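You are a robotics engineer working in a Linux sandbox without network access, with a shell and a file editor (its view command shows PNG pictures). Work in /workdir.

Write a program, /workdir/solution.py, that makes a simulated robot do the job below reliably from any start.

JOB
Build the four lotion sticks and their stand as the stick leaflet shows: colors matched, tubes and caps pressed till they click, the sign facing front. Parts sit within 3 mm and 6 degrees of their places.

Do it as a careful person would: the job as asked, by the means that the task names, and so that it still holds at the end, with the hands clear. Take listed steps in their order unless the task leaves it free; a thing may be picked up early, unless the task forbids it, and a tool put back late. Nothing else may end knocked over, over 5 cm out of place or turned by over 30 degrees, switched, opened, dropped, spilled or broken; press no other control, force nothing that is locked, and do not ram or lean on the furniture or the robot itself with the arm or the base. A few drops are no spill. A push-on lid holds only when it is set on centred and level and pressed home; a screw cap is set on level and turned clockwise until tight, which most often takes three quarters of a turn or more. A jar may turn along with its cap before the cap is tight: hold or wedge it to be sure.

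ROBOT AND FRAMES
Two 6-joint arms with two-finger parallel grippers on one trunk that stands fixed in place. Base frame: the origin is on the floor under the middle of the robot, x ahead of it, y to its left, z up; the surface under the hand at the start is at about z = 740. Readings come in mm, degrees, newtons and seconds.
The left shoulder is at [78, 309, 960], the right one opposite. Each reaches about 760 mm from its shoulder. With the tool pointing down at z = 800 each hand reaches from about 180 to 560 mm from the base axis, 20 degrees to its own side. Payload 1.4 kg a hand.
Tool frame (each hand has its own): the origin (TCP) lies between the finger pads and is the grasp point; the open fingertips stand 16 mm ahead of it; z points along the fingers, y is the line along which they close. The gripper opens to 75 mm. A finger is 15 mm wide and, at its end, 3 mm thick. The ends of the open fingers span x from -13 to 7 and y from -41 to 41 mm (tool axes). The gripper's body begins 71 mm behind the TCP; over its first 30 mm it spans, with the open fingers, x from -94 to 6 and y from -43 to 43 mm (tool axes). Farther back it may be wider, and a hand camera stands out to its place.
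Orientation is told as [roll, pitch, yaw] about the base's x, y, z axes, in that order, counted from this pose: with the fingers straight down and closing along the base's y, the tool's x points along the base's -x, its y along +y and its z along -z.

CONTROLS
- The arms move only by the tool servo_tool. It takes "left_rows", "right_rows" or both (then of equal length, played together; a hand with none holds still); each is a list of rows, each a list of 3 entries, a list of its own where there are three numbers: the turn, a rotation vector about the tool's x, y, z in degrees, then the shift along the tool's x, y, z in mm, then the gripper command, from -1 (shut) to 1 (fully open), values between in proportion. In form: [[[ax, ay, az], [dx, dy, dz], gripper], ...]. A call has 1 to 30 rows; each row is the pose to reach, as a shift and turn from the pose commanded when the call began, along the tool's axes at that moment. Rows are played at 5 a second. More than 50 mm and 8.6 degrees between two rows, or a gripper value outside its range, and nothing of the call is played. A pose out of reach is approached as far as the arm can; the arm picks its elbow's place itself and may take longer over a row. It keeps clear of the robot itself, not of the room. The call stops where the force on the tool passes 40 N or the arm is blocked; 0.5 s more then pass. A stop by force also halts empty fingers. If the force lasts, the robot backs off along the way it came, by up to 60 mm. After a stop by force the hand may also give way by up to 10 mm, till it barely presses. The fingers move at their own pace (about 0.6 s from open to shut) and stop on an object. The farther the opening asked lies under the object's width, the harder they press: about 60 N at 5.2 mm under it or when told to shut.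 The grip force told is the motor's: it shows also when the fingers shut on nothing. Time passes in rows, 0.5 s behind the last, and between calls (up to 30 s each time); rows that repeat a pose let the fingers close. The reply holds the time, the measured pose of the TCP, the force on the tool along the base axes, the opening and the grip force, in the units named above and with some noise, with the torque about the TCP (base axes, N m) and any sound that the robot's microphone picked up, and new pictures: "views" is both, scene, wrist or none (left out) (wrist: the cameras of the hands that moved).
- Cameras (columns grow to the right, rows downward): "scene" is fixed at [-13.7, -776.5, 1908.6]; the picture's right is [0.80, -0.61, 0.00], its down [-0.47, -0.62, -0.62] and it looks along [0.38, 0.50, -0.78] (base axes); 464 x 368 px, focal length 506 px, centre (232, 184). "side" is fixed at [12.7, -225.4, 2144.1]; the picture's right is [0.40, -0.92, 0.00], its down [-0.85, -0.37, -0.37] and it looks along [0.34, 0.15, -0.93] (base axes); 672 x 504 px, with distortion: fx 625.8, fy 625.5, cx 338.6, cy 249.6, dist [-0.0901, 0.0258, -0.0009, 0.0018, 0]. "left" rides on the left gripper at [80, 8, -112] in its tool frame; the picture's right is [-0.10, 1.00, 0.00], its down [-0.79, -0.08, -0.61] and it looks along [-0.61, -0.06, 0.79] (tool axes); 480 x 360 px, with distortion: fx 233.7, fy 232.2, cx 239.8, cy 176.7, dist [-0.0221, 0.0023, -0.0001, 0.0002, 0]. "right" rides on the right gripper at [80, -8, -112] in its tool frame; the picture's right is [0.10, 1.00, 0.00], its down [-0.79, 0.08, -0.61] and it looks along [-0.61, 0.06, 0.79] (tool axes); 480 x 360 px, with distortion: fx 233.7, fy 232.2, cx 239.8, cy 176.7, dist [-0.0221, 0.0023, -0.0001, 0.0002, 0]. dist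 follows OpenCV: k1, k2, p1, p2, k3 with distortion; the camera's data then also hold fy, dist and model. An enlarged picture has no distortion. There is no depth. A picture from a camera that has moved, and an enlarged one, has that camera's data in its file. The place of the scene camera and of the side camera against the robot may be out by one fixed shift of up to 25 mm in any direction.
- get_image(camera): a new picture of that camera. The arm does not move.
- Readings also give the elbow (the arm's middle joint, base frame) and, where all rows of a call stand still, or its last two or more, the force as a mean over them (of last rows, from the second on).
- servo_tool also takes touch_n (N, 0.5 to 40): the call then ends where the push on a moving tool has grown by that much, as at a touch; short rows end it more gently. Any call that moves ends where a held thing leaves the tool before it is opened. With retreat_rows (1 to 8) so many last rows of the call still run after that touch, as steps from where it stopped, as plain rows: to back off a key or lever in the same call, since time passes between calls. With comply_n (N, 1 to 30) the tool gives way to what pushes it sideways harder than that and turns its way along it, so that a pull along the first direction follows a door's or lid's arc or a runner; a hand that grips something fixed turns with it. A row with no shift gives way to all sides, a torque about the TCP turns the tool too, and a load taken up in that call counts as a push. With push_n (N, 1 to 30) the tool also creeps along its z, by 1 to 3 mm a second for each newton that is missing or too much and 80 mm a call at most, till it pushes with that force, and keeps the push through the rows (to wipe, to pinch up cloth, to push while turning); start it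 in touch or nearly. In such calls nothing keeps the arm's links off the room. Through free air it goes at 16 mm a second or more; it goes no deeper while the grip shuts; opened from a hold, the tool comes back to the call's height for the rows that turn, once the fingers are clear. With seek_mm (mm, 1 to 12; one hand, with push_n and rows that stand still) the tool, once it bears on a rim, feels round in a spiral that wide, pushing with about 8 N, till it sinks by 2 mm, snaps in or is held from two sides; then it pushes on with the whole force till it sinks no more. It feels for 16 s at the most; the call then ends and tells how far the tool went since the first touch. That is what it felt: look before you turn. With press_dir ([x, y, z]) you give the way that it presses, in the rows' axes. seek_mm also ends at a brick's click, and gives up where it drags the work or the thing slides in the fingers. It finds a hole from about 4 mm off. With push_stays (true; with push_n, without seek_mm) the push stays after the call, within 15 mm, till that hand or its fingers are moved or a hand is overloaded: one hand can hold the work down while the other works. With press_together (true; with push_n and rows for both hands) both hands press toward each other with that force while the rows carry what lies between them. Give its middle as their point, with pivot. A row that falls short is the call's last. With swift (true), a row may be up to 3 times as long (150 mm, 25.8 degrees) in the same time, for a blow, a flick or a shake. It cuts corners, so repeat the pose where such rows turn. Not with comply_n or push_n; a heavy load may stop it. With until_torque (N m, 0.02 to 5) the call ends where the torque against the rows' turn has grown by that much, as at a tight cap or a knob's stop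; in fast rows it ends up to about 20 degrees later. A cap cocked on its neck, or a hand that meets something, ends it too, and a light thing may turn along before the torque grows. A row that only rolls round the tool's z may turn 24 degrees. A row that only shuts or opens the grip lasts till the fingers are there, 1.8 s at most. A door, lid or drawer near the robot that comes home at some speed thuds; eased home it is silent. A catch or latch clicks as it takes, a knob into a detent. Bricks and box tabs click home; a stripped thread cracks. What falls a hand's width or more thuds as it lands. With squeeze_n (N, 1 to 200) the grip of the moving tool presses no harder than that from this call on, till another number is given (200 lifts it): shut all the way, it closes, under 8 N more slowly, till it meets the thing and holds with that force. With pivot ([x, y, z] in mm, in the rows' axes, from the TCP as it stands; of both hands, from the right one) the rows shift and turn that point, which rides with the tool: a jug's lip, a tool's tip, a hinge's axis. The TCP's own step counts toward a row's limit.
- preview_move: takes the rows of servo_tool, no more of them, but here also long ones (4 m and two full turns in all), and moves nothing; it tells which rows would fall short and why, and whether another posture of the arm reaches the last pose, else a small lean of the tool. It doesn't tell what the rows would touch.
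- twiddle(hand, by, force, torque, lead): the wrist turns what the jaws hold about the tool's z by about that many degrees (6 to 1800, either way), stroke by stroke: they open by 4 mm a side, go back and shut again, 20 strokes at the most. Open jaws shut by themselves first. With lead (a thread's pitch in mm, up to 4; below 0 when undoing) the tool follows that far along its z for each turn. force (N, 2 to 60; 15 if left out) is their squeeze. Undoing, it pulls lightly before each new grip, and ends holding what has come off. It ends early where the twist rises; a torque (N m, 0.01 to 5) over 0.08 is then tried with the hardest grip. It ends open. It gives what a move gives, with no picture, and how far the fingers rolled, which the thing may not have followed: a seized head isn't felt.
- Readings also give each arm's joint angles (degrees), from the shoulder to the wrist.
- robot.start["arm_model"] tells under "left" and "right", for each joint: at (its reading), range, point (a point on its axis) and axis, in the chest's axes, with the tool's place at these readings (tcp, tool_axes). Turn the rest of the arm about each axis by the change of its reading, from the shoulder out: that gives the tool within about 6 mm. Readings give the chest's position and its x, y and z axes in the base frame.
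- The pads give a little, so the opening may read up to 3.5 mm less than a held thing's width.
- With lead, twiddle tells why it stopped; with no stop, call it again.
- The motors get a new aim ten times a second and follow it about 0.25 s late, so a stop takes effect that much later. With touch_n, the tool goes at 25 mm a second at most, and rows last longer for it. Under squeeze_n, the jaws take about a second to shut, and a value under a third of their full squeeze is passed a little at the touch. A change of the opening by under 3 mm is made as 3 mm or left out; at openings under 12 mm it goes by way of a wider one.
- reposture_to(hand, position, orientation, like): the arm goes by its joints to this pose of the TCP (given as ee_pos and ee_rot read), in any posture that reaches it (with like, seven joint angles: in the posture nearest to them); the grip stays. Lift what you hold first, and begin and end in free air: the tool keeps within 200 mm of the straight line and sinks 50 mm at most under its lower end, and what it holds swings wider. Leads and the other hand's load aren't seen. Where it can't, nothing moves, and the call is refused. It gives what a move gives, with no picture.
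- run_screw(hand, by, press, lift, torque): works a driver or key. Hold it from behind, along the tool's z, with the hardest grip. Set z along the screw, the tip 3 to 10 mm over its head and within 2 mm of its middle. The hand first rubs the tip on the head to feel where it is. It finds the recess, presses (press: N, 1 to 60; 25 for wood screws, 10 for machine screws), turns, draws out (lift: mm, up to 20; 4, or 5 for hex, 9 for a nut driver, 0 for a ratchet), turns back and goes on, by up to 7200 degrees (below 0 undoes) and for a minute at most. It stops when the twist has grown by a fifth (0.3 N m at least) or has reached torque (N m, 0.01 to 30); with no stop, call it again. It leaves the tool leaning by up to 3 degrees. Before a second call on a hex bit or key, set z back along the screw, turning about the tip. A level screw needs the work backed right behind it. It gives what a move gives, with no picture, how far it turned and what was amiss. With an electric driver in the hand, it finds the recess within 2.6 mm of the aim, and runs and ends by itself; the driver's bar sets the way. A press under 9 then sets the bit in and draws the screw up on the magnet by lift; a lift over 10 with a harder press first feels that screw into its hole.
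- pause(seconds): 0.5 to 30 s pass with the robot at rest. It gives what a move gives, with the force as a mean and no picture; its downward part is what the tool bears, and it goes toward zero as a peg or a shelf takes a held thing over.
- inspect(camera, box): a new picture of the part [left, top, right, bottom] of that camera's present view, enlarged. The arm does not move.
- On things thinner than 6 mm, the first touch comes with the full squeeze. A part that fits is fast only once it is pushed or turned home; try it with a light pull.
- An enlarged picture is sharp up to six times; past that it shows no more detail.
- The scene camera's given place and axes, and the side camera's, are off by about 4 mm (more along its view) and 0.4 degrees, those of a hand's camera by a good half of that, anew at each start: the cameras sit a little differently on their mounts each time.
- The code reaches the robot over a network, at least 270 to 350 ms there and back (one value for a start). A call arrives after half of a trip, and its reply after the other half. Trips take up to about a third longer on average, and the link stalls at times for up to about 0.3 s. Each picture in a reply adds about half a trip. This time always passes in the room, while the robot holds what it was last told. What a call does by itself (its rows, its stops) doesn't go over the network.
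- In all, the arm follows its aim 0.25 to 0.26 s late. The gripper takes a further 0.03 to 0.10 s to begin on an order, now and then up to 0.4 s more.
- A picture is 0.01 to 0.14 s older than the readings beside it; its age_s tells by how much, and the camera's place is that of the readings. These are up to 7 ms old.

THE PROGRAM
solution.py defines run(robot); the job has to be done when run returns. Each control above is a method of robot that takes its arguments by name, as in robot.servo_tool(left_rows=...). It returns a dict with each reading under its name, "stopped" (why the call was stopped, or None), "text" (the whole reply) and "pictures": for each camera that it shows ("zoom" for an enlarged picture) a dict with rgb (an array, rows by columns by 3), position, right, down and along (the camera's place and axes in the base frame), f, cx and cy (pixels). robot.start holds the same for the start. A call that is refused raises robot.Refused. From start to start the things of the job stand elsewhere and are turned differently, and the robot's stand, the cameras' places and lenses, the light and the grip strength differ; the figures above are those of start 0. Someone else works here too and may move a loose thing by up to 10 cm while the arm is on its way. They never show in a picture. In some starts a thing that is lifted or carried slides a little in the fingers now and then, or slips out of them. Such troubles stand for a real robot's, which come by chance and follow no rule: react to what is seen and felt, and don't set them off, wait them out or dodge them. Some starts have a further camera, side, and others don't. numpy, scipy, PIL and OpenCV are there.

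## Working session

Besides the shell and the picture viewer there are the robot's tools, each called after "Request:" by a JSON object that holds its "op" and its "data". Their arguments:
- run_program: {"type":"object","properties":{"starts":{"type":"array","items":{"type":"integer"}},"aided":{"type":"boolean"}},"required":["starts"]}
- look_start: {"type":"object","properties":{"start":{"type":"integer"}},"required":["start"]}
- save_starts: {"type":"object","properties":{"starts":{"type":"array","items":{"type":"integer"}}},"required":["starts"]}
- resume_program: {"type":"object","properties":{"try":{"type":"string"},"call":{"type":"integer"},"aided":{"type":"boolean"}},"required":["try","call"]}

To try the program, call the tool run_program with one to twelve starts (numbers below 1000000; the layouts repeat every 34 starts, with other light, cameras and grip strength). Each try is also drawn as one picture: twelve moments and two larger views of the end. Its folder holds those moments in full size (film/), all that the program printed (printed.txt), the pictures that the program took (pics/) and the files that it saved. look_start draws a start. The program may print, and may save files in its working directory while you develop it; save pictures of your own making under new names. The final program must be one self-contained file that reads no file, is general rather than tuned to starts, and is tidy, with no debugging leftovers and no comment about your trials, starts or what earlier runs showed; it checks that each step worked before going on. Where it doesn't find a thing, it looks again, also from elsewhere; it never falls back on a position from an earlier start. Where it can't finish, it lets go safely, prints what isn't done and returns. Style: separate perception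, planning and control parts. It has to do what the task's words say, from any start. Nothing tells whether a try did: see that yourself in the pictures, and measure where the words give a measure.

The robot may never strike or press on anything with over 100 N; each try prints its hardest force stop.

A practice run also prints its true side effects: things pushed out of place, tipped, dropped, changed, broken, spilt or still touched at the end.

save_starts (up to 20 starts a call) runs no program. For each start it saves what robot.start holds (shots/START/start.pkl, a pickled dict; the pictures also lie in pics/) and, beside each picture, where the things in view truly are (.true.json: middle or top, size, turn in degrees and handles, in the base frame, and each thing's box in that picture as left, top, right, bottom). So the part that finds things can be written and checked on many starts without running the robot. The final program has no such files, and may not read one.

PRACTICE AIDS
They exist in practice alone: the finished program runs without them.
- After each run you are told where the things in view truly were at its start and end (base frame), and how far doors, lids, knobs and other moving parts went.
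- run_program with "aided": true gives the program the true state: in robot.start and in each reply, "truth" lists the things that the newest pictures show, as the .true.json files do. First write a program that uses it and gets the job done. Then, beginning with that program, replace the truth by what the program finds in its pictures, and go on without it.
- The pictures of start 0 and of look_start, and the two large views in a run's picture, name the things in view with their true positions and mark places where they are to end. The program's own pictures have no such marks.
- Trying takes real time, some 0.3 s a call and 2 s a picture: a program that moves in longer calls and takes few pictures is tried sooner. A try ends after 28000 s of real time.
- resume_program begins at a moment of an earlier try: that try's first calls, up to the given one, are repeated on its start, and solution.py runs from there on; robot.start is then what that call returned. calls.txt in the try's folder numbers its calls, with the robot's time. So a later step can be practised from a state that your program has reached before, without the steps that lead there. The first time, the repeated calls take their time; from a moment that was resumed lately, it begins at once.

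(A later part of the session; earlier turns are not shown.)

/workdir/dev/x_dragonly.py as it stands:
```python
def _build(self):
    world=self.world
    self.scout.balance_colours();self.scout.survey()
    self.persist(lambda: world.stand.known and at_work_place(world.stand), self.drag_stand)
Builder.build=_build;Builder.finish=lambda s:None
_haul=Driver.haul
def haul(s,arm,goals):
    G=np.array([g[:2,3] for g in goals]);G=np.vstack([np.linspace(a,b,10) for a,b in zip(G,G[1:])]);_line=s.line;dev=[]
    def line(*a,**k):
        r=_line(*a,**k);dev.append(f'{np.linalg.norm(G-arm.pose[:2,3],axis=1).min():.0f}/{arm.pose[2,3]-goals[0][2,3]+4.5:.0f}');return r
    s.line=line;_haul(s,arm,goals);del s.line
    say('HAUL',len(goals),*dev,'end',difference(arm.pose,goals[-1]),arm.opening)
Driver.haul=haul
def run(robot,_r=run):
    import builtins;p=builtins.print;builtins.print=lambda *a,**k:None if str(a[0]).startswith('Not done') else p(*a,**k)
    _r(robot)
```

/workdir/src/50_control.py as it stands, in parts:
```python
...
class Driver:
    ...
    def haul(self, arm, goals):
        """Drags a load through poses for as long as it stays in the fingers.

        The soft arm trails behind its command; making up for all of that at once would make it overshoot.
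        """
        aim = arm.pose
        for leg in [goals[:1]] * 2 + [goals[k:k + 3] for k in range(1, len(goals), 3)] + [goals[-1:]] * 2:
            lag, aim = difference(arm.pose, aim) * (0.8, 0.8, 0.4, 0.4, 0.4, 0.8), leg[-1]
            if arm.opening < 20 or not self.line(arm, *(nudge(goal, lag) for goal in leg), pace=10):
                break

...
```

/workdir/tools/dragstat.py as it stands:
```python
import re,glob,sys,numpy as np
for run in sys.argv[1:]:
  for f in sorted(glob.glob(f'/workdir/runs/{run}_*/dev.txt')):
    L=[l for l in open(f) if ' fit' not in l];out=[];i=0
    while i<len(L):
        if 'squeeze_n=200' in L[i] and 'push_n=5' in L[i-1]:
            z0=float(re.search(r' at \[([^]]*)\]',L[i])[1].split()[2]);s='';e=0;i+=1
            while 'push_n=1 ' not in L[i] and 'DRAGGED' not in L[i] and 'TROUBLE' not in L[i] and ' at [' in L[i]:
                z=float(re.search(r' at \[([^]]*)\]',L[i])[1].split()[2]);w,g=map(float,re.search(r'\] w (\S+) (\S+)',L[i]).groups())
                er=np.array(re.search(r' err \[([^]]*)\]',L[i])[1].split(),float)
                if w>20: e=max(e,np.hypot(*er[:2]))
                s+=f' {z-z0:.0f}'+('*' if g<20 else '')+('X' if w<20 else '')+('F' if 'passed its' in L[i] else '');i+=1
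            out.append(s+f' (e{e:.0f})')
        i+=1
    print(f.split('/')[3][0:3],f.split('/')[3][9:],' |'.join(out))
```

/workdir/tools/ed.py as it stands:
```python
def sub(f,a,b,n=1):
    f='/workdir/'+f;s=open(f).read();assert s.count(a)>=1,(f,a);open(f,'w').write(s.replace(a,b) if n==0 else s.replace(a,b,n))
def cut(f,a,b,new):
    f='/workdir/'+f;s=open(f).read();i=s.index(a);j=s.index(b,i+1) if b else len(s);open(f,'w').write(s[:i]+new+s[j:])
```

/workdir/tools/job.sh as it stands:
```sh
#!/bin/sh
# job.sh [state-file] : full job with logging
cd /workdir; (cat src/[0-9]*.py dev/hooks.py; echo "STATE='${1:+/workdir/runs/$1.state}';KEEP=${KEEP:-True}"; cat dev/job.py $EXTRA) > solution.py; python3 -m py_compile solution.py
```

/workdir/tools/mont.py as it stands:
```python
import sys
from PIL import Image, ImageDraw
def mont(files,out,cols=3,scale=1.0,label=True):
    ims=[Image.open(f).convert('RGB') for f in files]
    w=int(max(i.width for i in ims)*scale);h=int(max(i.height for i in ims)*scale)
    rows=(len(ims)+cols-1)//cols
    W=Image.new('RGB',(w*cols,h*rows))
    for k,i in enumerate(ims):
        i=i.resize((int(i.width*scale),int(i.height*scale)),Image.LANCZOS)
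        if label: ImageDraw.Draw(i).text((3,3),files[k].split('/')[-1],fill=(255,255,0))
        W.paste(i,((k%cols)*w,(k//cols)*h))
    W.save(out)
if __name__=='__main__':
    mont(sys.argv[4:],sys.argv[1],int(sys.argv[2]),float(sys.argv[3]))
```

Request:
{"op": "run_program", "data": {"starts": [103,105,119,111]}}

```text
start 103: the program ran to its end; ended at 100 s after 79 calls; force stops 0; side effects: none; picture: runs/059_start103/film.png
truly, at the start (base frame, mm): counter stand middle [534.0, -133.0, 755.0], turned -173.0 degrees; purple twist dial middle [443.0, 148.0, 772.0], turned -96.0 degrees; purple balm refill middle [543.0, -500.0, 774.0], turned -98.0 degrees; green twist dial middle [457.0, 279.0, 772.0], turned -96.0 degrees; green balm refill middle [562.0, -369.0, 774.0], turned -98.0 degrees; orange twist dial middle [436.0, 82.0, 772.0], turned -96.0 degrees; orange balm refill middle [552.0, -434.0, 774.0], turned -98.0 degrees; blue twist dial middle [450.0, 213.0, 772.0], turned -96.0 degrees; blue balm refill middle [571.0, -304.0, 774.0], turned -98.0 degrees; slotted post middle [621.0, 212.0, 820.0], turned -96.0 degrees; slotted post middle [610.0, 112.0, 820.0], turned -96.0 degrees; wooden sign middle [651.0, -415.0, 775.0], turned -98.0 degrees; purple tube middle [525.0, 205.0, 771.0], turned -96.0 degrees; purple cap middle [497.0, -293.0, 760.0], turned -98.0 degrees; green tube middle [510.0, 74.0, 771.0], turned -96.0 degrees; green cap middle [478.0, -423.0, 760.0], turned -98.0 degrees
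truly, at the end (base frame, mm): counter stand middle [289.0, -17.0, 755.0], turned -91.0 degrees; purple twist dial middle [443.0, 148.0, 772.0], turned -96.0 degrees; purple balm refill middle [543.0, -500.0, 774.0], turned -98.0 degrees; green twist dial middle [457.0, 279.0, 772.0], turned -96.0 degrees; green balm refill middle [562.0, -369.0, 774.0], turned -98.0 degrees; orange twist dial middle [436.0, 82.0, 772.0], turned -96.0 degrees; orange balm refill middle [552.0, -434.0, 774.0], turned -98.0 degrees; blue twist dial middle [450.0, 213.0, 772.0], turned -96.0 degrees; blue balm refill middle [571.0, -304.0, 774.0], turned -98.0 degrees; slotted post middle [621.0, 212.0, 820.0], turned -96.0 degrees; slotted post middle [610.0, 112.0, 820.0], turned -96.0 degrees; wooden sign middle [651.0, -415.0, 775.0], turned -98.0 degrees; purple tube middle [525.0, 205.0, 771.0], turned -96.0 degrees; purple cap middle [497.0, -293.0, 760.0], turned -98.0 degrees; green tube middle [510.0, 74.0, 771.0], turned -96.0 degrees; green cap middle [478.0, -423.0, 760.0], turned -98.0 degrees
79 calls 99s cpu 26

start 105: the program ran to its end; ended at 99 s after 74 calls; force stops 0; side effects: none; picture: runs/059_start105/film.png
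truly, at the start (base frame, mm): counter stand middle [501.0, -13.0, 755.0], turned 17.0 degrees; purple twist dial middle [439.0, 271.0, 772.0], turned -94.0 degrees; purple balm refill middle [545.0, -428.0, 774.0], turned -88.0 degrees; green twist dial middle [448.0, 402.0, 772.0], turned -94.0 degrees; green balm refill middle [539.0, -297.0, 774.0], turned -88.0 degrees; orange twist dial middle [435.0, 205.0, 772.0], turned -94.0 degrees; orange balm refill middle [542.0, -363.0, 774.0], turned -88.0 degrees; blue twist dial middle [444.0, 336.0, 772.0], turned -94.0 degrees; blue balm refill middle [537.0, -231.0, 774.0], turned -88.0 degrees; slotted post middle [614.0, 343.0, 820.0], turned -94.0 degrees; slotted post middle [608.0, 243.0, 820.0], turned -94.0 degrees; wooden sign middle [636.0, -326.0, 775.0], turned -88.0 degrees; purple tube middle [518.0, 332.0, 771.0], turned -94.0 degrees; purple cap middle [462.0, -234.0, 760.0], turned -88.0 degrees; green tube middle [510.0, 200.0, 771.0], turned -94.0 degrees; green cap middle [467.0, -366.0, 760.0], turned -88.0 degrees
truly, at the end (base frame, mm): counter stand middle [307.0, -12.0, 755.0], turned -88.0 degrees; purple twist dial middle [439.0, 271.0, 772.0], turned -94.0 degrees; purple balm refill middle [545.0, -428.0, 774.0], turned -88.0 degrees; green twist dial middle [448.0, 402.0, 772.0], turned -94.0 degrees; green balm refill middle [539.0, -297.0, 774.0], turned -88.0 degrees; orange twist dial middle [435.0, 205.0, 772.0], turned -94.0 degrees; orange balm refill middle [542.0, -363.0, 774.0], turned -88.0 degrees; blue twist dial middle [444.0, 336.0, 772.0], turned -94.0 degrees; blue balm refill middle [537.0, -231.0, 774.0], turned -88.0 degrees; slotted post middle [614.0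, 343.0, 820.0], turned -94.0 degrees; slotted post middle [608.0, 243.0, 820.0], turned -94.0 degrees; wooden sign middle [636.0, -326.0, 775.0], turned -88.0 degrees; purple tube middle [518.0, 332.0, 771.0], turned -94.0 degrees; purple cap middle [462.0, -234.0, 760.0], turned -88.0 degrees; green tube middle [510.0, 200.0, 771.0], turned -94.0 degrees; green cap middle [467.0, -366.0, 760.0], turned -88.0 degrees
74 calls 98s cpu 25

start 119: the program ran to its end; ended at 100 s after 79 calls; force stops 0; side effects: none; picture: runs/059_start119/film.png
truly, at the start (base frame, mm): counter stand middle [521.0, -159.0, 755.0], turned -134.0 degrees; purple twist dial middle [437.0, 134.0, 772.0], turned -98.0 degrees; purple balm refill middle [521.0, -553.0, 774.0], turned -89.0 degrees; green twist dial middle [456.0, 264.0, 772.0], turned -98.0 degrees; green balm refill middle [519.0, -421.0, 774.0], turned -89.0 degrees; orange twist dial middle [428.0, 68.0, 772.0], turned -98.0 degrees; orange balm refill middle [520.0, -487.0, 774.0], turned -89.0 degrees; blue twist dial middle [447.0, 199.0, 772.0], turned -98.0 degrees; blue balm refill middle [517.0, -355.0, 774.0], turned -89.0 degrees; slotted post middle [617.0, 192.0, 820.0], turned -98.0 degrees; slotted post middle [603.0, 93.0, 820.0], turned -98.0 degrees; wooden sign middle [614.0, -452.0, 775.0], turned -89.0 degrees; purple tube middle [521.0, 188.0, 771.0], turned -98.0 degrees; purple cap middle [442.0, -356.0, 760.0], turned -89.0 degrees; green tube middle [502.0, 58.0, 771.0], turned -98.0 degrees; green cap middle [445.0, -488.0, 760.0], turned -89.0 degrees
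truly, at the end (base frame, mm): counter stand middle [279.0, -24.0, 755.0], turned -91.0 degrees; purple twist dial middle [437.0, 134.0, 772.0], turned -98.0 degrees; purple balm refill middle [521.0, -553.0, 774.0], turned -89.0 degrees; green twist dial middle [456.0, 264.0, 772.0], turned -98.0 degrees; green balm refill middle [519.0, -421.0, 774.0], turned -89.0 degrees; orange twist dial middle [428.0, 68.0, 772.0], turned -98.0 degrees; orange balm refill middle [520.0, -487.0, 774.0], turned -89.0 degrees; blue twist dial middle [447.0, 199.0, 772.0], turned -98.0 degrees; blue balm refill middle [517.0, -355.0, 774.0], turned -89.0 degrees; slotted post middle [617.0, 192.0, 820.0], turned -98.0 degrees; slotted post middle [603.0, 93.0, 820.0], turned -98.0 degrees; wooden sign middle [614.0, -452.0, 775.0], turned -89.0 degrees; purple tube middle [521.0, 188.0, 771.0], turned -98.0 degrees; purple cap middle [442.0, -356.0, 760.0], turned -89.0 degrees; green tube middle [502.0, 58.0, 771.0], turned -98.0 degrees; green cap middle [445.0, -488.0, 760.0], turned -89.0 degrees
79 calls 100s cpu 25

start 111: the program ran to its end; ended at 98 s after 75 calls; force stops 0; side effects: none; picture: runs/059_start111/film.png
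truly, at the start (base frame, mm): counter stand middle [512.0, 11.0, 755.0], turned -94.0 degrees; purple twist dial middle [436.0, 331.0, 772.0], turned -101.0 degrees; purple balm refill middle [538.0, -393.0, 774.0], turned -93.0 degrees; green twist dial middle [462.0, 460.0, 772.0], turned -101.0 degrees; green balm refill middle [544.0, -261.0, 774.0], turned -93.0 degrees; orange twist dial middle [423.0, 266.0, 772.0], turned -101.0 degrees; orange balm refill middle [541.0, -327.0, 774.0], turned -93.0 degrees; blue twist dial middle [449.0, 396.0, 772.0], turned -101.0 degrees; blue balm refill middle [547.0, -195.0, 774.0], turned -93.0 degrees; slotted post middle [619.0, 379.0, 820.0], turned -101.0 degrees; slotted post middle [599.0, 281.0, 820.0], turned -101.0 degrees; wooden sign middle [637.0, -298.0, 775.0], turned -93.0 degrees; purple tube middle [522.0, 381.0, 771.0], turned -101.0 degrees; purple cap middle [472.0, -192.0, 760.0], turned -93.0 degrees; green tube middle [496.0, 251.0, 771.0], turned -101.0 degrees; green cap middle [466.0, -324.0, 760.0], turned -93.0 degrees
truly, at the end (base frame, mm): counter stand middle [305.0, 0.0, 755.0], turned -90.0 degrees; purple twist dial middle [436.0, 331.0, 772.0], turned -101.0 degrees; purple balm refill middle [538.0, -393.0, 774.0], turned -93.0 degrees; green twist dial middle [462.0, 460.0, 772.0], turned -101.0 degrees; green balm refill middle [544.0, -261.0, 774.0], turned -93.0 degrees; orange twist dial middle [423.0, 266.0, 772.0], turned -101.0 degrees; orange balm refill middle [541.0, -327.0, 774.0], turned -93.0 degrees; blue twist dial middle [449.0, 396.0, 772.0], turned -101.0 degrees; blue balm refill middle [547.0, -195.0, 774.0], turned -93.0 degrees; slotted post middle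 [619.0, 379.0, 820.0], turned -101.0 degrees; slotted post middle [599.0, 281.0, 820.0], turned -101.0 degrees; wooden sign middle [637.0, -298.0, 775.0], turned -93.0 degrees; purple tube middle [522.0, 381.0, 771.0], turned -101.0 degrees; purple cap middle [472.0, -192.0, 760.0], turned -93.0 degrees; green tube middle [496.0, 251.0, 771.0], turned -101.0 degrees; green cap middle [466.0, -324.0, 760.0], turned -93.0 degrees
75 calls 97s cpu 25
```

```bash
cd /workdir && python3 tools/dragstat.py 059; grep -h -E 'HAUL|TROUBLE|DRAGGED' runs/059_*/dev.txt | cut -c1-200
```

```text
059 103  1 2 3 4 5 6 6 6 7 7 6 6 (e23)
059 105  1 1 5 7 9 9 8 8 7 (e23)
059 111  1 1 4 4 7 8 7 8 7 (e13)
059 119  1 1 3 4 5 6 5 6 7 8 6 6 6 (e15)
[75 94s] HAUL 23 1/1 0/2 2/3 1/4 3/5 2/6 0/6 4/6 7/7 4/7 4/6 4/6 end [-15.5 -19.5   1.4  -0.8   1.5  -1.5] 27.2
[79 99s] DRAGGED [291.3 -14.2 739.9] -90
[70 93s] HAUL 14 0/1 0/1 3/5 4/7 1/9 1/9 1/8 2/8 1/7 end [ 4.3  0.5  2.8 -0.  -0.7  1.6] 26.0
[74 98s] DRAGGED [299.3 -15.  740.6] -88
[71 92s] HAUL 15 0/1 0/1 2/4 4/4 3/7 7/8 3/7 3/8 3/7 end [-0.4  3.8  2.5  0.5  0.3  0. ] 26.6
[75 97s] DRAGGED [297.7  -7.8 740.7] -89
[75 94s] HAUL 26 0/1 0/1 5/3 4/4 2/5 4/6 4/5 2/6 7/7 4/8 1/7 1/6 1/6 end [-15.7  -4.3   1.7  -0.1   1.7  -0.2] 27.0
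[79 100s] DRAGGED [279.8 -24.5 739.9] -91
```

```bash
cd /workdir && python3 - <<'E'
import sys;sys.path.insert(0,'tools')
from ed import *
sub('src/50_control.py','[goals[:1]] * 2 + [goals[k:k + 3] for k in range(1, len(goals), 3)] + [goals[-1:]] * 2','[goals[k:k + 3] for k in range(0, len(goals), 3)] + [goals[-1:]] * 2')
E
sed -n '/^_haul/,/^Driver.haul/p' dev/x_dragonly.py > dev/x_haul.py; EXTRA=dev/x_haul.py KEEP=False tools/job.sh
```

```text
(no output)
```

Request:
{"op": "run_program", "data": {"starts": [120,121,136,137,138,139]}}

```text
start 120: the program ran to its end; ended at 1347 s after 902 calls; force stops 0; side effects: none; picture: runs/060_start120/film.png
truly, at the start (base frame, mm): counter stand middle [513.0, -13.0, 755.0], turned 98.0 degrees; purple twist dial middle [462.0, 332.0, 772.0], turned -100.0 degrees; purple balm refill middle [489.0, -419.0, 774.0], turned -90.0 degrees; green twist dial middle [485.0, 462.0, 772.0], turned -100.0 degrees; green balm refill middle [490.0, -287.0, 774.0], turned -90.0 degrees; orange twist dial middle [450.0, 267.0, 772.0], turned -100.0 degrees; orange balm refill middle [490.0, -353.0, 774.0], turned -90.0 degrees; blue twist dial middle [474.0, 397.0, 772.0], turned -100.0 degrees; blue balm refill middle [490.0, -221.0, 774.0], turned -90.0 degrees; slotted post middle [644.0, 383.0, 820.0], turned -100.0 degrees; slotted post middle [626.0, 285.0, 820.0], turned -100.0 degrees; wooden sign middle [585.0, -320.0, 775.0], turned -90.0 degrees; purple tube middle [547.0, 383.0, 771.0], turned -100.0 degrees; purple cap middle [415.0, -221.0, 760.0], turned -90.0 degrees; green tube middle [524.0, 253.0, 771.0], turned -100.0 degrees; green cap middle [415.0, -353.0, 760.0],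 turned -90.0 degrees
truly, at the end (base frame, mm): counter stand middle [290.0, -7.0, 755.0], turned -91.0 degrees; purple twist dial middle [282.0, 81.0, 790.0], turned -148.0 degrees; purple balm refill middle [282.0, 80.0, 817.0], turned -15.0 degrees; green twist dial middle [280.0, 22.0, 790.0], turned -163.0 degrees; green balm refill middle [280.0, 22.0, 817.0], turned -30.0 degrees; orange twist dial middle [278.0, -35.0, 790.0], turned -161.0 degrees; orange balm refill middle [278.0, -36.0, 817.0], turned -47.0 degrees; blue twist dial middle [277.0, -93.0, 790.0], turned -175.0 degrees; blue balm refill middle [276.0, -93.0, 817.0], turned -62.0 degrees; slotted post middle [323.0, -108.0, 826.0], turned 89.0 degrees; slotted post middle [328.0, 91.0, 826.0], turned -92.0 degrees; wooden sign middle [326.0, -8.0, 881.0], turned -91.0 degrees; purple tube middle [282.0, 81.0, 807.0], turned -92.0 degrees; purple cap middle [282.0, 81.0, 838.0], turned -46.0 degrees; green tube middle [280.0, 22.0, 807.0], turned -92.0 degrees; green cap middle [280.0, 22.0, 838.0], turned -17.0 degrees
the stand didn't follow the hand
All parts are in place.
902 calls 1347s cpu 201

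start 121: the program ran to its end; ended at 2505 s after 1478 calls; force stops 0; side effects: none; picture: runs/060_start121/film.png
truly, at the start (base frame, mm): counter stand middle [558.0, -135.0, 755.0], turned -94.0 degrees; purple twist dial middle [465.0, 176.0, 772.0], turned -99.0 degrees; purple balm refill middle [535.0, -567.0, 774.0], turned -76.0 degrees; green twist dial middle [487.0, 306.0, 772.0], turned -99.0 degrees; green balm refill middle [503.0, -439.0, 774.0], turned -76.0 degrees; orange twist dial middle [454.0, 111.0, 772.0], turned -99.0 degrees; orange balm refill middle [519.0, -503.0, 774.0], turned -76.0 degrees; blue twist dial middle [476.0, 241.0, 772.0], turned -99.0 degrees; blue balm refill middle [486.0, -375.0, 774.0], turned -76.0 degrees; slotted post middle [646.0, 230.0, 820.0], turned -99.0 degrees; slotted post middle [630.0, 131.0, 820.0], turned -99.0 degrees; wooden sign middle [603.0, -448.0, 775.0], turned -76.0 degrees; purple tube middle [550.0, 229.0, 771.0], turned -99.0 degrees; purple cap middle [414.0, -393.0, 760.0], turned -76.0 degrees; green tube middle [528.0, 99.0, 771.0], turned -99.0 degrees; green cap middle [446.0, -521.0, 760.0], turned -76.0 degrees
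truly, at the end (base frame, mm): counter stand middle [297.0, -24.0, 755.0], turned -89.0 degrees; purple twist dial middle [284.0, 64.0, 790.0], turned -128.0 degrees; purple balm refill middle [285.0, 63.0, 817.0], turned 16.0 degrees; green twist dial middle [285.0, 5.0, 790.0], turned -161.0 degrees; green balm refill middle [285.0, 5.0, 817.0], turned 1.0 degrees; orange twist dial middle [286.0, -53.0, 790.0], turned -128.0 degrees; orange balm refill middle [286.0, -52.0, 817.0], turned 1.0 degrees; blue twist dial middle [287.0, -111.0, 790.0], turned -144.0 degrees; blue balm refill middle [287.0, -111.0, 817.0], turned -12.0 degrees; slotted post middle [331.0, 76.0, 826.0], turned -89.0 degrees; slotted post middle [333.0, -123.0, 826.0], turned 91.0 degrees; wooden sign middle [425.0, -112.0, 742.0], turned -100.0 degrees; purple tube middle [284.0, 64.0, 807.0], turned 171.0 degrees; purple cap middle [284.0, 64.0, 838.0], turned 1.0 degrees; green tube middle [285.0, 5.0, 807.0], turned 172.0 degrees; green cap middle [285.0, 5.0, 838.0], turned 0.0 degrees
the sign isn't in its seat
the sign is nowhere to be seen
the sign is nowhere to be seen
the sign isn't where it was
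the sign is nowhere to be seen
the sign is nowhere to be seen
the sign is nowhere to be seen
the sign is nowhere to be seen
the sign is nowhere to be seen
the sign is nowhere to be seen
Not done: sign
1478 calls 2504s cpu 486

start 136: the program ran to its end; ended at 1246 s after 851 calls; force stops 0; side effects: none; picture: runs/060_start136/film.png
truly, at the start (base frame, mm): counter stand middle [567.0, -139.0, 755.0], turned -89.0 degrees; purple twist dial middle [489.0, 225.0, 772.0], turned -92.0 degrees; purple balm refill middle [556.0, -540.0, 774.0], turned -95.0 degrees; green twist dial middle [492.0, 356.0, 772.0], turned -92.0 degrees; green balm refill middle [567.0, -408.0, 774.0], turned -95.0 degrees; orange twist dial middle [487.0, 159.0, 772.0], turned -92.0 degrees; orange balm refill middle [562.0, -474.0, 774.0], turned -95.0 degrees; blue twist dial middle [491.0, 291.0, 772.0], turned -92.0 degrees; blue balm refill middle [573.0, -342.0, 774.0], turned -95.0 degrees; slotted post middle [661.0, 303.0, 820.0], turned -92.0 degrees; slotted post middle [658.0, 203.0, 820.0], turned -92.0 degrees; wooden sign middle [659.0, -449.0, 775.0], turned -95.0 degrees; purple tube middle [565.0, 289.0, 771.0], turned -92.0 degrees; purple cap middle [498.0, -336.0, 760.0], turned -95.0 degrees; green tube middle [562.0, 157.0, 771.0], turned -92.0 degrees; green cap middle [487.0, -468.0, 760.0], turned -95.0 degrees
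truly, at the end (base frame, mm): counter stand middle [284.0, -26.0, 755.0], turned -90.0 degrees; purple twist dial middle [274.0, 61.0, 790.0], turned -121.0 degrees; purple balm refill middle [273.0, 61.0, 817.0], turned -3.0 degrees; green twist dial middle [273.0, 3.0, 790.0], turned -167.0 degrees; green balm refill middle [273.0, 3.0, 817.0], turned -22.0 degrees; orange twist dial middle [273.0, -55.0, 790.0], turned -137.0 degrees; orange balm refill middle [273.0, -54.0, 817.0], turned -34.0 degrees; blue twist dial middle [273.0, -113.0, 790.0], turned -153.0 degrees; blue balm refill middle [273.0, -112.0, 817.0], turned -47.0 degrees; slotted post middle [319.0, -126.0, 826.0], turned 90.0 degrees; slotted post middle [320.0, 74.0, 826.0], turned -90.0 degrees; wooden sign middle [320.0, -26.0, 881.0], turned -90.0 degrees; purple tube middle [274.0, 61.0, 807.0], turned -90.0 degrees; purple cap middle [274.0, 61.0, 838.0], turned -34.0 degrees; green tube middle [273.0, 3.0, 807.0], turned -90.0 degrees; green cap middle [273.0, 3.0, 838.0], turned -20.0 degrees
the purple dial isn't where it was
All parts are in place.
851 calls 1246s cpu 206

start 137: the program ran to its end; ended at 1280 s after 851 calls; force stops 0; side effects: none; picture: runs/060_start137/film.png
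truly, at the start (base frame, mm): counter stand middle [534.0, -133.0, 755.0], turned -173.0 degrees; purple twist dial middle [443.0, 148.0, 772.0], turned -96.0 degrees; purple balm refill middle [543.0, -500.0, 774.0], turned -98.0 degrees; green twist dial middle [457.0, 279.0, 772.0], turned -96.0 degrees; green balm refill middle [562.0, -369.0, 774.0], turned -98.0 degrees; orange twist dial middle [436.0, 82.0, 772.0], turned -96.0 degrees; orange balm refill middle [552.0, -434.0, 774.0], turned -98.0 degrees; blue twist dial middle [450.0, 213.0, 772.0], turned -96.0 degrees; blue balm refill middle [571.0, -304.0, 774.0], turned -98.0 degrees; slotted post middle [621.0, 212.0, 820.0], turned -96.0 degrees; slotted post middle [610.0, 112.0, 820.0], turned -96.0 degrees; wooden sign middle [651.0, -415.0, 775.0], turned -98.0 degrees; purple tube middle [525.0, 205.0, 771.0], turned -96.0 degrees; purple cap middle [497.0, -293.0, 760.0], turned -98.0 degrees; green tube middle [510.0, 74.0, 771.0], turned -96.0 degrees; green cap middle [478.0, -423.0, 760.0], turned -98.0 degrees
truly, at the end (base frame, mm): counter stand middle [287.0, -19.0, 755.0], turned -91.0 degrees; purple twist dial middle [277.0, 69.0, 790.0], turned -122.0 degrees; purple balm refill middle [277.0, 69.0, 817.0], turned -24.0 degrees; green twist dial middle [276.0, 11.0, 790.0], turned -156.0 degrees; green balm refill middle [276.0, 11.0, 817.0], turned -39.0 degrees; orange twist dial middle [276.0, -47.0, 790.0], turned -128.0 degrees; orange balm refill middle [276.0, -47.0, 817.0], turned -40.0 degrees; blue twist dial middle [274.0, -105.0, 790.0], turned -141.0 degrees; blue balm refill middle [274.0, -105.0, 817.0], turned -48.0 degrees; slotted post middle [323.0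, 81.0, 826.0], turned -90.0 degrees; slotted post middle [321.0, -119.0, 826.0], turned 91.0 degrees; wooden sign middle [322.0, -20.0, 881.0], turned -91.0 degrees; purple tube middle [277.0, 69.0, 807.0], turned -91.0 degrees; purple cap middle [277.0, 69.0, 838.0], turned -38.0 degrees; green tube middle [276.0, 11.0, 807.0], turned -91.0 degrees; green cap middle [276.0, 11.0, 838.0], turned -24.0 degrees
All parts are in place.
851 calls 1280s cpu 190

start 138: the program ran to its end; ended at 1412 s after 924 calls; force stops 0; side effects: none; picture: runs/060_start138/film.png
truly, at the start (base frame, mm): counter stand middle [544.0, -2.0, 755.0], turned -83.0 degrees; purple twist dial middle [442.0, 318.0, 772.0], turned -91.0 degrees; purple balm refill middle [502.0, -409.0, 774.0], turned -89.0 degrees; green twist dial middle [444.0, 450.0, 772.0], turned -91.0 degrees; green balm refill middle [501.0, -277.0, 774.0], turned -89.0 degrees; orange twist dial middle [442.0, 252.0, 772.0], turned -91.0 degrees; orange balm refill middle [502.0, -343.0, 774.0], turned -89.0 degrees; blue twist dial middle [443.0, 384.0, 772.0], turned -91.0 degrees; blue balm refill middle [500.0, -211.0, 774.0], turned -89.0 degrees; slotted post middle [613.0, 400.0, 820.0], turned -91.0 degrees; slotted post middle [612.0, 300.0, 820.0], turned -91.0 degrees; wooden sign middle [596.0, -310.0, 775.0], turned -89.0 degrees; purple tube middle [518.0, 383.0, 771.0], turned -91.0 degrees; purple cap middle [425.0, -212.0, 760.0], turned -89.0 degrees; green tube middle [517.0, 251.0, 771.0], turned -91.0 degrees; green cap middle [427.0, -344.0, 760.0], turned -89.0 degrees
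truly, at the end (base frame, mm): counter stand middle [291.0, 1.0, 755.0], turned -88.0 degrees; purple balm refill middle [278.0, 88.0, 817.0], turned -18.0 degrees; green twist dial middle [278.0, 31.0, 790.0], turned -167.0 degrees; green balm refill middle [278.0, 31.0, 817.0], turned -41.0 degrees; orange twist dial middle [281.0, -28.0, 790.0], turned -148.0 degrees; orange balm refill middle [281.0, -27.0, 817.0], turned -41.0 degrees; blue twist dial middle [283.0, -86.0, 790.0], turned -162.0 degrees; blue balm refill middle [283.0, -86.0, 817.0], turned -61.0 degrees; slotted post middle [330.0, -98.0, 826.0], turned 93.0 degrees; slotted post middle [323.0, 103.0, 826.0], turned -88.0 degrees; wooden sign middle [327.0, 2.0, 881.0], turned -88.0 degrees; purple tube middle [277.0, 88.0, 807.0], turned -88.0 degrees; purple cap middle [277.0, 88.0, 838.0], turned -42.0 degrees; green tube middle [278.0, 31.0, 807.0], turned -92.0 degrees; green cap middle [278.0, 31.0, 838.0], turned -28.0 degrees; orange tube middle [281.0, -28.0, 807.0], turned -87.0 degrees
All parts are in place.
924 calls 1412s cpu 214

start 139: the program ran to its end; ended at 1371 s after 916 calls; force stops 0; side effects: none; picture: runs/060_start139/film.png
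truly, at the start (base frame, mm): counter stand middle [501.0, -13.0, 755.0], turned 17.0 degrees; purple twist dial middle [439.0, 271.0, 772.0], turned -94.0 degrees; purple balm refill middle [545.0, -428.0, 774.0], turned -88.0 degrees; green twist dial middle [448.0, 402.0, 772.0], turned -94.0 degrees; green balm refill middle [539.0, -297.0, 774.0], turned -88.0 degrees; orange twist dial middle [435.0, 205.0, 772.0], turned -94.0 degrees; orange balm refill middle [542.0, -363.0, 774.0], turned -88.0 degrees; blue twist dial middle [444.0, 336.0, 772.0], turned -94.0 degrees; blue balm refill middle [537.0, -231.0, 774.0], turned -88.0 degrees; slotted post middle [614.0, 343.0, 820.0], turned -94.0 degrees; slotted post middle [608.0, 243.0, 820.0], turned -94.0 degrees; wooden sign middle [636.0, -326.0, 775.0], turned -88.0 degrees; purple tube middle [518.0, 332.0, 771.0], turned -94.0 degrees; purple cap middle [462.0, -234.0, 760.0], turned -88.0 degrees; green tube middle [510.0, 200.0, 771.0], turned -94.0 degrees; green cap middle [467.0, -366.0, 760.0], turned -88.0 degrees
truly, at the end (base frame, mm): counter stand middle [310.0, -5.0, 755.0], turned -89.0 degrees; purple twist dial middle [296.0, 83.0, 790.0], turned -136.0 degrees; purple balm refill middle [296.0, 83.0, 817.0], turned -19.0 degrees; green twist dial middle [298.0, 24.0, 790.0], turned -166.0 degrees; green balm refill middle [299.0, 24.0, 817.0], turned -24.0 degrees; orange twist dial middle [299.0, -34.0, 790.0], turned -138.0 degrees; orange balm refill middle [299.0, -34.0, 817.0], turned -25.0 degrees; blue twist dial middle [301.0, -92.0, 790.0], turned -152.0 degrees; blue balm refill middle [301.0, -91.0, 817.0], turned -58.0 degrees; slotted post middle [343.0, 96.0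, 826.0], turned -89.0 degrees; slotted post middle [347.0, -104.0, 826.0], turned 91.0 degrees; wooden sign middle [345.0, -3.0, 881.0], turned -89.0 degrees; purple tube middle [296.0, 83.0, 807.0], turned -88.0 degrees; purple cap middle [296.0, 83.0, 838.0], turned -40.0 degrees; green tube middle [298.0, 24.0, 807.0], turned -92.0 degrees; green cap middle [298.0, 24.0, 838.0], turned -11.0 degrees
All parts are in place.
916 calls 1371s cpu 229
```

```bash
cd /workdir; python3 tools/dragstat.py 060; grep -v ' fit' runs/060_start121/dev.txt | awk '/===== sign/{p=1} p{print} /TROUBLE/&&p{exit}' | sed -E 's/ +/ /g' | cut -c1-190 | head -90
```

```text
060 120  3 6X (e11) | 3 6 6 7 8 7 7 6 (e21)
060 121  2 4 5 8 8 9 8 7 (e14)
060 136  0 2 5 5 5 6 6 6 6 (e11)
060 137  2 4 6 6 5 6 6 7 7 6 (e20)
060 138  2 4 6 7 8 9 8 8 (e20)
060 139  2 4 8 7 6 6 6 (e25) | 1 2 4 (e3)
[749 1120s] ===== sign right tilt 14 headings 104 91
[751 1129s] L n=18 [-115.4 314.2 81.5] err [ 0.7 -1.2 -1.5] at [290. 349.5 998.1] F [2. 0.9 0.6] w 75.0 0.0 
[753 1134s] R n=15 [ 272.5 -352.7 -72.3] err [-1.8 -0.9 2.5] at [ 589.5 -466.9 846.6] F [ 0.8 -0.4 1.5] w 26.2 0.0 
[755 1136s] R n=3 [ 11.2 6.1 -22.7] err [-0.4 -0.8 -0.1] at [ 595.6 -461.4 823.1] F [-6.8 3. -0.2] w 26.2 0.0 
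[757 1138s] R n=2 [ 5.3 5.7 -14. ] err [0.8 0.2 0.2] at [ 600. -456.2 808. ] F [0.8 0.1 1.2] w 26.2 0.0 
[758 1140s] R n=1 [-0.2 1.4 -6. ] err [ 0.4 0.4 -0.9] at [ 600.2 -454.4 801.3] F [-9.1 2.1 1. ] w 26.2 0.1 
[759 1144s] R n=2 [0. 0. 0.] squeeze_n=12 err [-3. 0.1 -1.5] at [ 597.2 -454.3 800. ] F [-2.4 -0.1 0. ] w 9.5 9.9 
[760 1146s] R n=6 [-20.2 -6.3 0.9] err [12. 1.4 2.4] at [ 589.9 -459.4 803.9] F [-5.2 2.4 -0.3] w 5.8 10.1 
[761 1148s] R n=2 [0. 0. 0.] squeeze_n=20.0 err [ 0.3 0.5 -0.3] at [ 590.3 -459. 803.4] F [-2.1 1.9 -1.6] w 5.2 17.9 
[762 1149s] R n=4 [-13.1 -1.9 -2.3] err [8.6 1. 1.7] at [ 586.1 -459.8 803.1] F [ 8.5 -1. 0.3] w 5.5 18.3 
[763 1151s] R n=2 [0. 0. 0.] squeeze_n=20.0 err [-0.1 0. 0. ] at [ 586. -459.8 803.1] F [8.7 0.1 1.2] w 5.5 18.4 
[764 1153s] R n=7 [-0.1 0. 40. ] err [-13.1 -3. -2.9] at [ 573.9 -462.4 841.8] F [-5.7 2.1 0.3] w 3.5 18.5 
[765 1154s] R n=2 [0. 0. 0.] squeeze_n=40 err [-0.2 -0.3 0.1] at [ 573.8 -462.7 841.9] F [-2.7 0.9 0.1] w 3.0 50.2 
[766 1154s] held [ 8.8 -0.1 54.8] [0.2 2.1 0. ] 3.0
[768 1161s] R n=20 [-247.9 452.6 158.3] err [1.4 0.8 1. ] at [ 331.5 -26.8 1004.2] F [-0.8 -0.7 -1.3] w 3.0 50.9 
[770 1161s] carry sign 110 [ 3.8 3.4 93.9] [ 0. 0.7 -0.1] grasp [ 8.1 -0.1 54.8] F [-0.8 -0.7 -1.3] lean 0.0 lean 0.0
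[771 1165s] R n=2 [ -4.5 -3.3 -12.8] err [-0.7 -0.4 0.8] at [326.9 -29. 991.6] F [3.9 2.8 1.4] w 3.0 51.0 
[772 1165s] come sign 110 [-0.1 -1.3 81.5] [ 0.2 0.1 -0.5] grasp [ 7.8 -0.1 54.8] F [3.9 2.8 1.4] lean 0.0 lean 0.0
[773 1168s] R n=4 [ 0.1 1.5 -21.5] err [-0.8 0.4 -0.9] at [326.7 -28. 968.9] F [2.3 2.5 0.4] w 3.0 50.7 
[774 1171s] R n=8 [ 0.8 -0.3 -6.7] err [0.9 0.3 2.7] at [328.3 -28. 964.9] F [-0.6 0.1 0.5] w 3.0 50.5 
[775 1171s] aim sign 110 [ 0.7 0.7 55.7] [ 0.1 -0.3 0.2] grasp [ 7.6 -0.1 54.8] F [-0.6 0.1 0.5] lean 0.0 lean 0.0
[776 1174s] R n=8 [-0.4 -0.7 -3.3] err [-0.4 0.4 -0.1] at [327.1 -27.9 962.1] F [-0.1 0. 1.1] w 3.0 51.1 
[777 1174s] aim sign 110 [-0.3 0.2 52.4] [-0.1 0. -0.2] grasp [ 7.5 -0.1 54.7] F [-0.1 0. 1.1] lean 0.0 lean 0.0
[778 1178s] R n=5 [ 0. 0. -6.1] err [ 0.3 -0.4 -0.6] at [327.4 -28.4 955.4] F [0.6 1.4 2.1] w 3.0 51.4 
[779 1178s] dip sign 110 [-0.6 0.1 45.9] [0.3 0.4 0.1] grasp [ 7.4 -0. 54.7] F [0.6 1.4 2.1] lean 0.2 lean 0.0
[780 1181s] R n=5 [ 0.3 0.2 -13.4] err [-0.2 -4.7 0.4] at [327.5 -33. 942.6] F [1.9 3.4 5.2] w 3.2 50.6 
[781 1181s] lower sign 110 [ 0.7 -8.6 33.9] [-4. -0.4 -0.1] grasp [ 9.5 -0.1 53.3] F [1.9 3.4 5.2] lean 0.1 lean 0.0
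[782 1184s] R n=3 [-0.1 4.7 -6.9] err [ 0.3 -1. -0.9] at [327.8 -29.5 934.1] F [3. 3.7 4.6] w 3.2 50.6 
[783 1184s] lower sign 110 [ 0.7 -6.8 26.8] [-7.9 -0.4 -0.2] grasp [13.6 -0.1 50.9] F [3. 3.7 4.6] lean 0.1 lean 0.0
[784 1189s] R n=13 [ 0.1 -1.1 -23.3] err [-0.2 3.7 -0.2] at [327.3 -26.5 909.3] F [0.9 2.8 2.9] w 3.0 50.9 
[785 1189s] centre sign 010 [-0.5 3.9 2.4] [0.5 0.1 0.1] grasp [13.6 -0.1 50.9] F [0.9 2.8 2.9] lean 0.1 lean 0.0
[786 1195s] R n=3 [ 0.4 -3.5 0.1] err [ 0.5 1.5 -0.2] at [328. -28.6 909.1] F [1.6 3.5 3.1] w 3.0 50.6 
[787 1195s] centre sign 010 [0. 2.7 2.4] [0.9 0.3 0.1] grasp [13.6 -0.1 50.9] F [1.6 3.5 3.1] lean 0.2 lean 0.0
[788 1200s] R n=2 [-0.3 -1.8 0.1] err [-0.4 2.5 -0. ] at [327.3 -27.8 909.2] F [2.6 3.6 1. ] w 3.0 51.2 
[789 1200s] centre sign 010 [0.3 3.2 2.3] [0.8 0. 0. ] grasp [13.6 -0.1 50.9] F [2.6 3.6 1. ] lean 0.1 lean 0.0
[790 1206s] R n=3 [-0.3 -2.4 0.1] err [0. 0.7 0.5] at [327.2 -29.5 909.7] F [-0.7 -1.2 -1.8] w 3.0 51.1 
[791 1206s] centre sign 010 [0. 0.9 3. ] [ 0.3 -0. -0. ] grasp [13.6 -0.1 50.9] F [-0.7 -1.2 -1.8] lean 0.1 lean 0.0
[792 1212s] R n=7 [-0. -0.6 0. ] push_n=4 comply_n=2 err [ 0.3 -1.9 -3.9] at [327.5 -32.1 906.1] F [0.8 1. 4.1] w 3.0 50.7 
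[793 1212s] press sign 010 [ 0.4 -2.4 -0.5] [-0.9 -0. 0.1] grasp [13.6 -0.1 50.9] F [0.8 1. 4.1] lean 0.1 lean 0.0
[794 1218s] R n=5 [0. 0. 0.] push_n=1 comply_n=1 err [ 0. 0. -0.5] at [327.6 -32. 905.9] F [-1.4 -0.7 1.8] w 3.0 50.7 
[795 1220s] R n=2 [0. 0. 0.] squeeze_n=200 err [ 0.3 0.1 -0.8] at [327.9 -31.9 905.1] F [-1.7 -1. 0.5] w 14.0 0.0 
[796 1222s] R n=4 [ 1.1 -15.6 42.2] err [ 0.3 -0. -2.3] at [329.1 -47. 945.3] F [-0.1 0.3 -1.2] w 14.0 0.1 
[798 1226s] R n=14 [-15.1 27.6 66.5] err [0.3 0.7 2.3] at [ 318. -16.5 1015.9] F [-3.7 -4.7 -2.6] w 75.0 0.0 
[801 1231s] R n=10 [ -26.2 -347.7 -18.5] err [-3.4 -0.4 -0.1] at [ 286.6 -350.5 999.9] F [-3. 1. -2.1] w 75.0 0.0 
[803 1234s] L n=11 [ -13.8 -385.6 11.6] err [ 1.2 2.3 -3.1] at [ 285. -25.8 1004.1] F [-2.6 3.7 -2.6] w 75.0 0.0 
[806 1240s] L n=11 [ 13.3 383.2 -6.7] err [-0.4 -1.1 0.8] at [ 289.6 349. 1000.8] F [2.9 1. 0.6] w 75.0 0.1 
[808 1243s] R n=10 [ 29. 347.3 15.8] err [-0.9 -0.2 1.4] at [ 316.9 -17.2 1014.6] F [-2.8 -3.4 -2.7] w 75.0 0.1 
[811 1248s] R n=10 [ -25.1 -346.9 -17.3] err [-1.2 -0.8 0.7] at [ 288.8 -350.8 1000.7] F [ 0.9 -1.3 -1. ] w 75.0 0.2 
[813 1252s] L n=11 [ -13.8 -384.3 9.2] err [-2.7 0.4 1.9] at [ 281.3 -27.8 1009.1] F [ 0.8 -1.8 1.3] w 75.0 0.0 
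[814 1252s] TROUBLE the sign isn't in its seat ['place', 'g', 'assemble']
```

```bash
cd /workdir && grep -E '^\[(77[5-9]|78[0-9]|79[0-9]) ' runs/060_start121/dev.txt | grep ' fit' | awk '{print $1,$3,$4,$5,$6,$7}' | tr '\n' ';' | cut -c1-3800; echo; ls runs/060_start121/pics | grep -E '^7[789].*png' | tr '\n' ' '
```

```text
[775 fit598 Sig:0.89 (1) seen 0.38;[775 fit599 Sig:0.89 (1) seen 0.38;[775 fit600 Sig:0.89 (1) seen 0.36;[775 fit601 Sig:0.85 (1) seen 0.41;[775 fit602 Sig:0.89 (1) seen 0.34;[775 fit603 Sig:0.80 (1) seen 0.45;[775 fit604 Sig:0.89 (1) seen 0.33;[775 fit605 Sig:0.89 Sta:0.72 oCap:0.77 gCap:0.71;[775 fit606 sPos:0.00 Sta:0.72 oCap:0.77 oTub:0.78;[777 fit607 Sig:0.86 (1) seen 0.37;[777 fit608 Sig:0.86 (1) seen 0.38;[777 fit609 Sig:0.86 (1) seen 0.36;[777 fit610 Sig:0.83 (1) seen 0.41;[777 fit611 Sig:0.86 (1) seen 0.34;[777 fit612 Sig:0.78 (1) seen 0.45;[777 fit613 Sig:0.86 (1) seen 0.33;[777 fit614 Sig:0.86 Sta:0.70 oCap:0.80 gCap:0.74;[777 fit615 sPos:0.00 Sta:0.72 oCap:0.79 oTub:0.78;[779 fit616 Sig:0.86 (1) seen 0.37;[779 fit617 Sig:0.86 (1) seen 0.38;[779 fit618 Sig:0.86 (1) seen 0.36;[779 fit619 Sig:0.83 (1) seen 0.40;[779 fit620 Sig:0.86 (1) seen 0.34;[779 fit621 Sig:0.78 (1) seen 0.45;[779 fit622 Sig:0.86 (1) seen 0.33;[779 fit623 Sig:0.86 Sta:0.73 oCap:0.79 gCap:0.77;[779 fit624 sPos:0.00 Sta:0.75 oCap:0.79 oTub:0.76;[781 fit625 Sig:0.83 (1) seen 0.36;[781 fit626 Sig:0.83 (1) seen 0.37;[781 fit627 Sig:0.83 (1) seen 0.34;[781 fit628 Sig:0.77 (1) seen 0.41;[781 fit629 Sig:0.83 (1) seen 0.34;[781 fit630 Sig:0.73 (1) seen 0.46;[781 fit631 Sig:0.83 (1) seen 0.34;[781 fit632 Sig:0.83 Sta:0.80 oCap:0.78 gCap:0.72;[781 fit633 fPos:0.54 Sta:0.79 pCap:0.68 pTub:0.55;[781 fit634 fPos:0.54 Sta:0.80 pCap:0.68 pTub:0.55;[781 fit635 sPos:0.00 Sta:0.80 oCap:0.78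 oTub:0.79;[783 fit636 Sig:0.82 (1) seen 0.36;[783 fit637 Sig:0.82 (1) seen 0.38;[783 fit638 Sig:0.82 (1) seen 0.36;[783 fit639 Sig:0.72 (1) seen 0.41;[783 fit640 Sig:0.80 (1) seen 0.35;[783 fit641 Sig:0.63 (1) seen 0.45;[783 fit642 Sig:0.72 (1) seen 0.35;[783 fit643 Sig:0.82 Sta:0.83 oCap:0.78 gCap:0.75;[783 fit644 sPos:0.00 Sta:0.83 oCap:0.78 oTub:0.79;[785 fit645 Sig:0.20 (1) seen 0.38;[785 fit646 Sig:0.20 (1) seen 0.41;[785 fit647 Sig:0.19 (1) seen 0.36;[785 fit648 Sig:0.20 (1) seen 0.41;[785 fit649 Sig:0.19 (1) seen 0.36;[785 fit650 Sig:0.20 (1) seen 0.45;[785 fit651 Sig:0.19 (1) seen 0.36;[785 fit652 Sig:0.20 Sta:0.67 gCap:0.45 oCap:0.56;[785 fit653 Sig:0.20 Sta:0.65 oCap:0.56 pCap:0.65;[785 fit654 Sig:0.21 Sta:0.67 gCap:0.45 oCap:0.57;[785 fit655 Sig:0.21 Sta:0.64 oCap:0.57 pCap:0.65;[785 fit656 Sig:0.15 Sta:0.66 gCap:0.45 oCap:0.56;[785 fit657 Sig:0.15 Sta:0.65 oCap:0.57 pCap:0.65;[785 fit658 Sig:0.22 Sta:0.66 gCap:0.45 oCap:0.56;[785 fit659 Sig:0.22 Sta:0.64 oCap:0.56 pCap:0.65;[785 fit660 Sig:0.36 Sta:0.84 oCap:0.56 gCap:0.45;[785 fit661 Sig:0.36 Sta:0.83 oCap:0.56 (3);[785 fit662 Sig:0.21 Sta:0.65 gCap:0.45 oCap:0.56;[785 fit663 Sig:0.21 Sta:0.64 oCap:0.56 pCap:0.65;[785 fit664 fPos:0.69 Sta:0.67 pCap:0.65 pTub:0.03;[785 fit665 fPos:0.69 Sta:0.65 pCap:0.65 (3);[785 fit666 sPos:0.00 Sta:0.67 oCap:0.56 oTub:0.27;[787 fit667 Sig:0.20 (1) seen 0.38;[787 fit668 Sig:0.19 (1) seen 0.40;[787 fit669 Sig:0.19 (1) seen 0.36;[787 fit670 Sig:0.19 (1) seen 0.42;[787 fit671 Sig:0.19 (1) seen 0.36;[787 fit672 Sig:0.21 (1) seen 0.45;[787 fit673 Sig:0.19 (1) seen 0.36;[787 fit674 Sig:0.20 Sta:0.69 gCap:0.42 oCap:0.55;[787 fit675 Sig:0.20 Sta:0.69 oCap:0.55 pCap:0.64;[787 fit676 Sig:0.21 Sta:0.67 gCap:0.42 oCap:0.55;[787 fit677 Sig:0.21 Sta:0.67 oCap:0.55 pCap:0.64;[787 fit678 Sig:0.15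 Sta:0.68 oCap:0.55 gCap:0.42;[787 fit679 Sig:0.15 Sta:0.68 oCap:0.55 pCap:0.64;[787 fit680 Sig:0.22 Sta:0.67 gCap:0.42 oCap:0.55;[787 fit681 Sig:0.22 Sta:0.67 oCap:0.55 pCap:0.64;[787 fit682 Sig:0.34 Sta:0.86 oCap:0.55 gCap:0.42;[787 fit683 Sig:0.34 Sta:0.85 oCap:0.55 (3);[787 fit684 Sig:0.21 Sta:0.67 gCap:0.42 oCap:0.55;[787 fit685 Sig:0.21 Sta:0.67 oCap:0.55 pCap:0.64;[787 fit686 fPos:0.68 Sta:0.69 pCap:0.64 pTub:0.03;[787 fit687 fPos:0.68 Sta:0.68 pCap:0.64 (3);[787 fit688 sPos:0.00 Sta:0.69 oCap:0.55 oTub:0

770_zoom.png 778_zoom.png 781_zoom.png 782_zoom.png 785_zoom.png 786_zoom.png 788_zoom.png 790_zoom.png 791_zoom.png 793_zoom.png 794_zoom.png 796_zoom.png 797_zoom.png 799_zoom.png 
```

```bash
cd /workdir && d=runs/060_start121/fit; python3 tools/mont.py /tmp/m.png 3 1.0 $d/0614.jpg $d/0623.jpg $d/0632.jpg $d/0643.jpg $d/0652.jpg $d/0660.jpg; grep -v ' fit' runs/060_start121/dev.txt | grep -E 'tray|find.*tray|=====' | cut -c1-120 | head -30
```

```text
[15 19s] find left tray False  
[32 34s] find left tray False  
[39 40s] find left tray False  
[43 46s] find left tray False  
[53 58s] find right tray True [ 518.8 -474.8  740. ] 0
[64 77s]     right tray [ 518.8 -474.8  740. ] yaw -75.9 lean 0.0
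[88 114s] ===== purple dial left tilt 15 headings -15 -45
[119 158s] ===== green dial left tilt 15 headings 0 -60
[145 196s] ===== orange dial left tilt 15 headings -30 -60
[175 236s] ===== blue dial left tilt 15 headings -15 -60
[205 280s] ===== purple tube left tilt 15 headings 0 -90
[237 333s] ===== green tube left tilt 15 headings -15 -105
[269 385s] ===== orange tube left tilt 15 headings 0 -89
[299 434s] ===== blue tube left tilt 15 headings -15 -104
[334 488s] ===== purple refill right tilt 15 headings -30 61
[367 540s] ===== green refill right tilt 15 headings -15 60
[396 584s] ===== orange refill right tilt 15 headings -30 45
[427 631s] ===== blue refill right tilt 15 headings -15 45
[456 675s] ===== purple cap right tilt 15 headings -15 60
[488 726s] ===== green cap right tilt 15 headings -30 45
[528 787s] ===== orange cap right tilt 15 headings -30 45
[567 849s] ===== blue cap right tilt 15 headings -30 45
[609 916s] ===== first post left tilt 30 headings -9 0
[657 984s] ===== second post left tilt 38 headings -12 -89
[704 1052s] ===== second post right tilt 8 headings 92 1
[749 1120s] ===== sign right tilt 14 headings 104 91
[992 1586s] ===== sign right tilt 14 headings -100 91
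```

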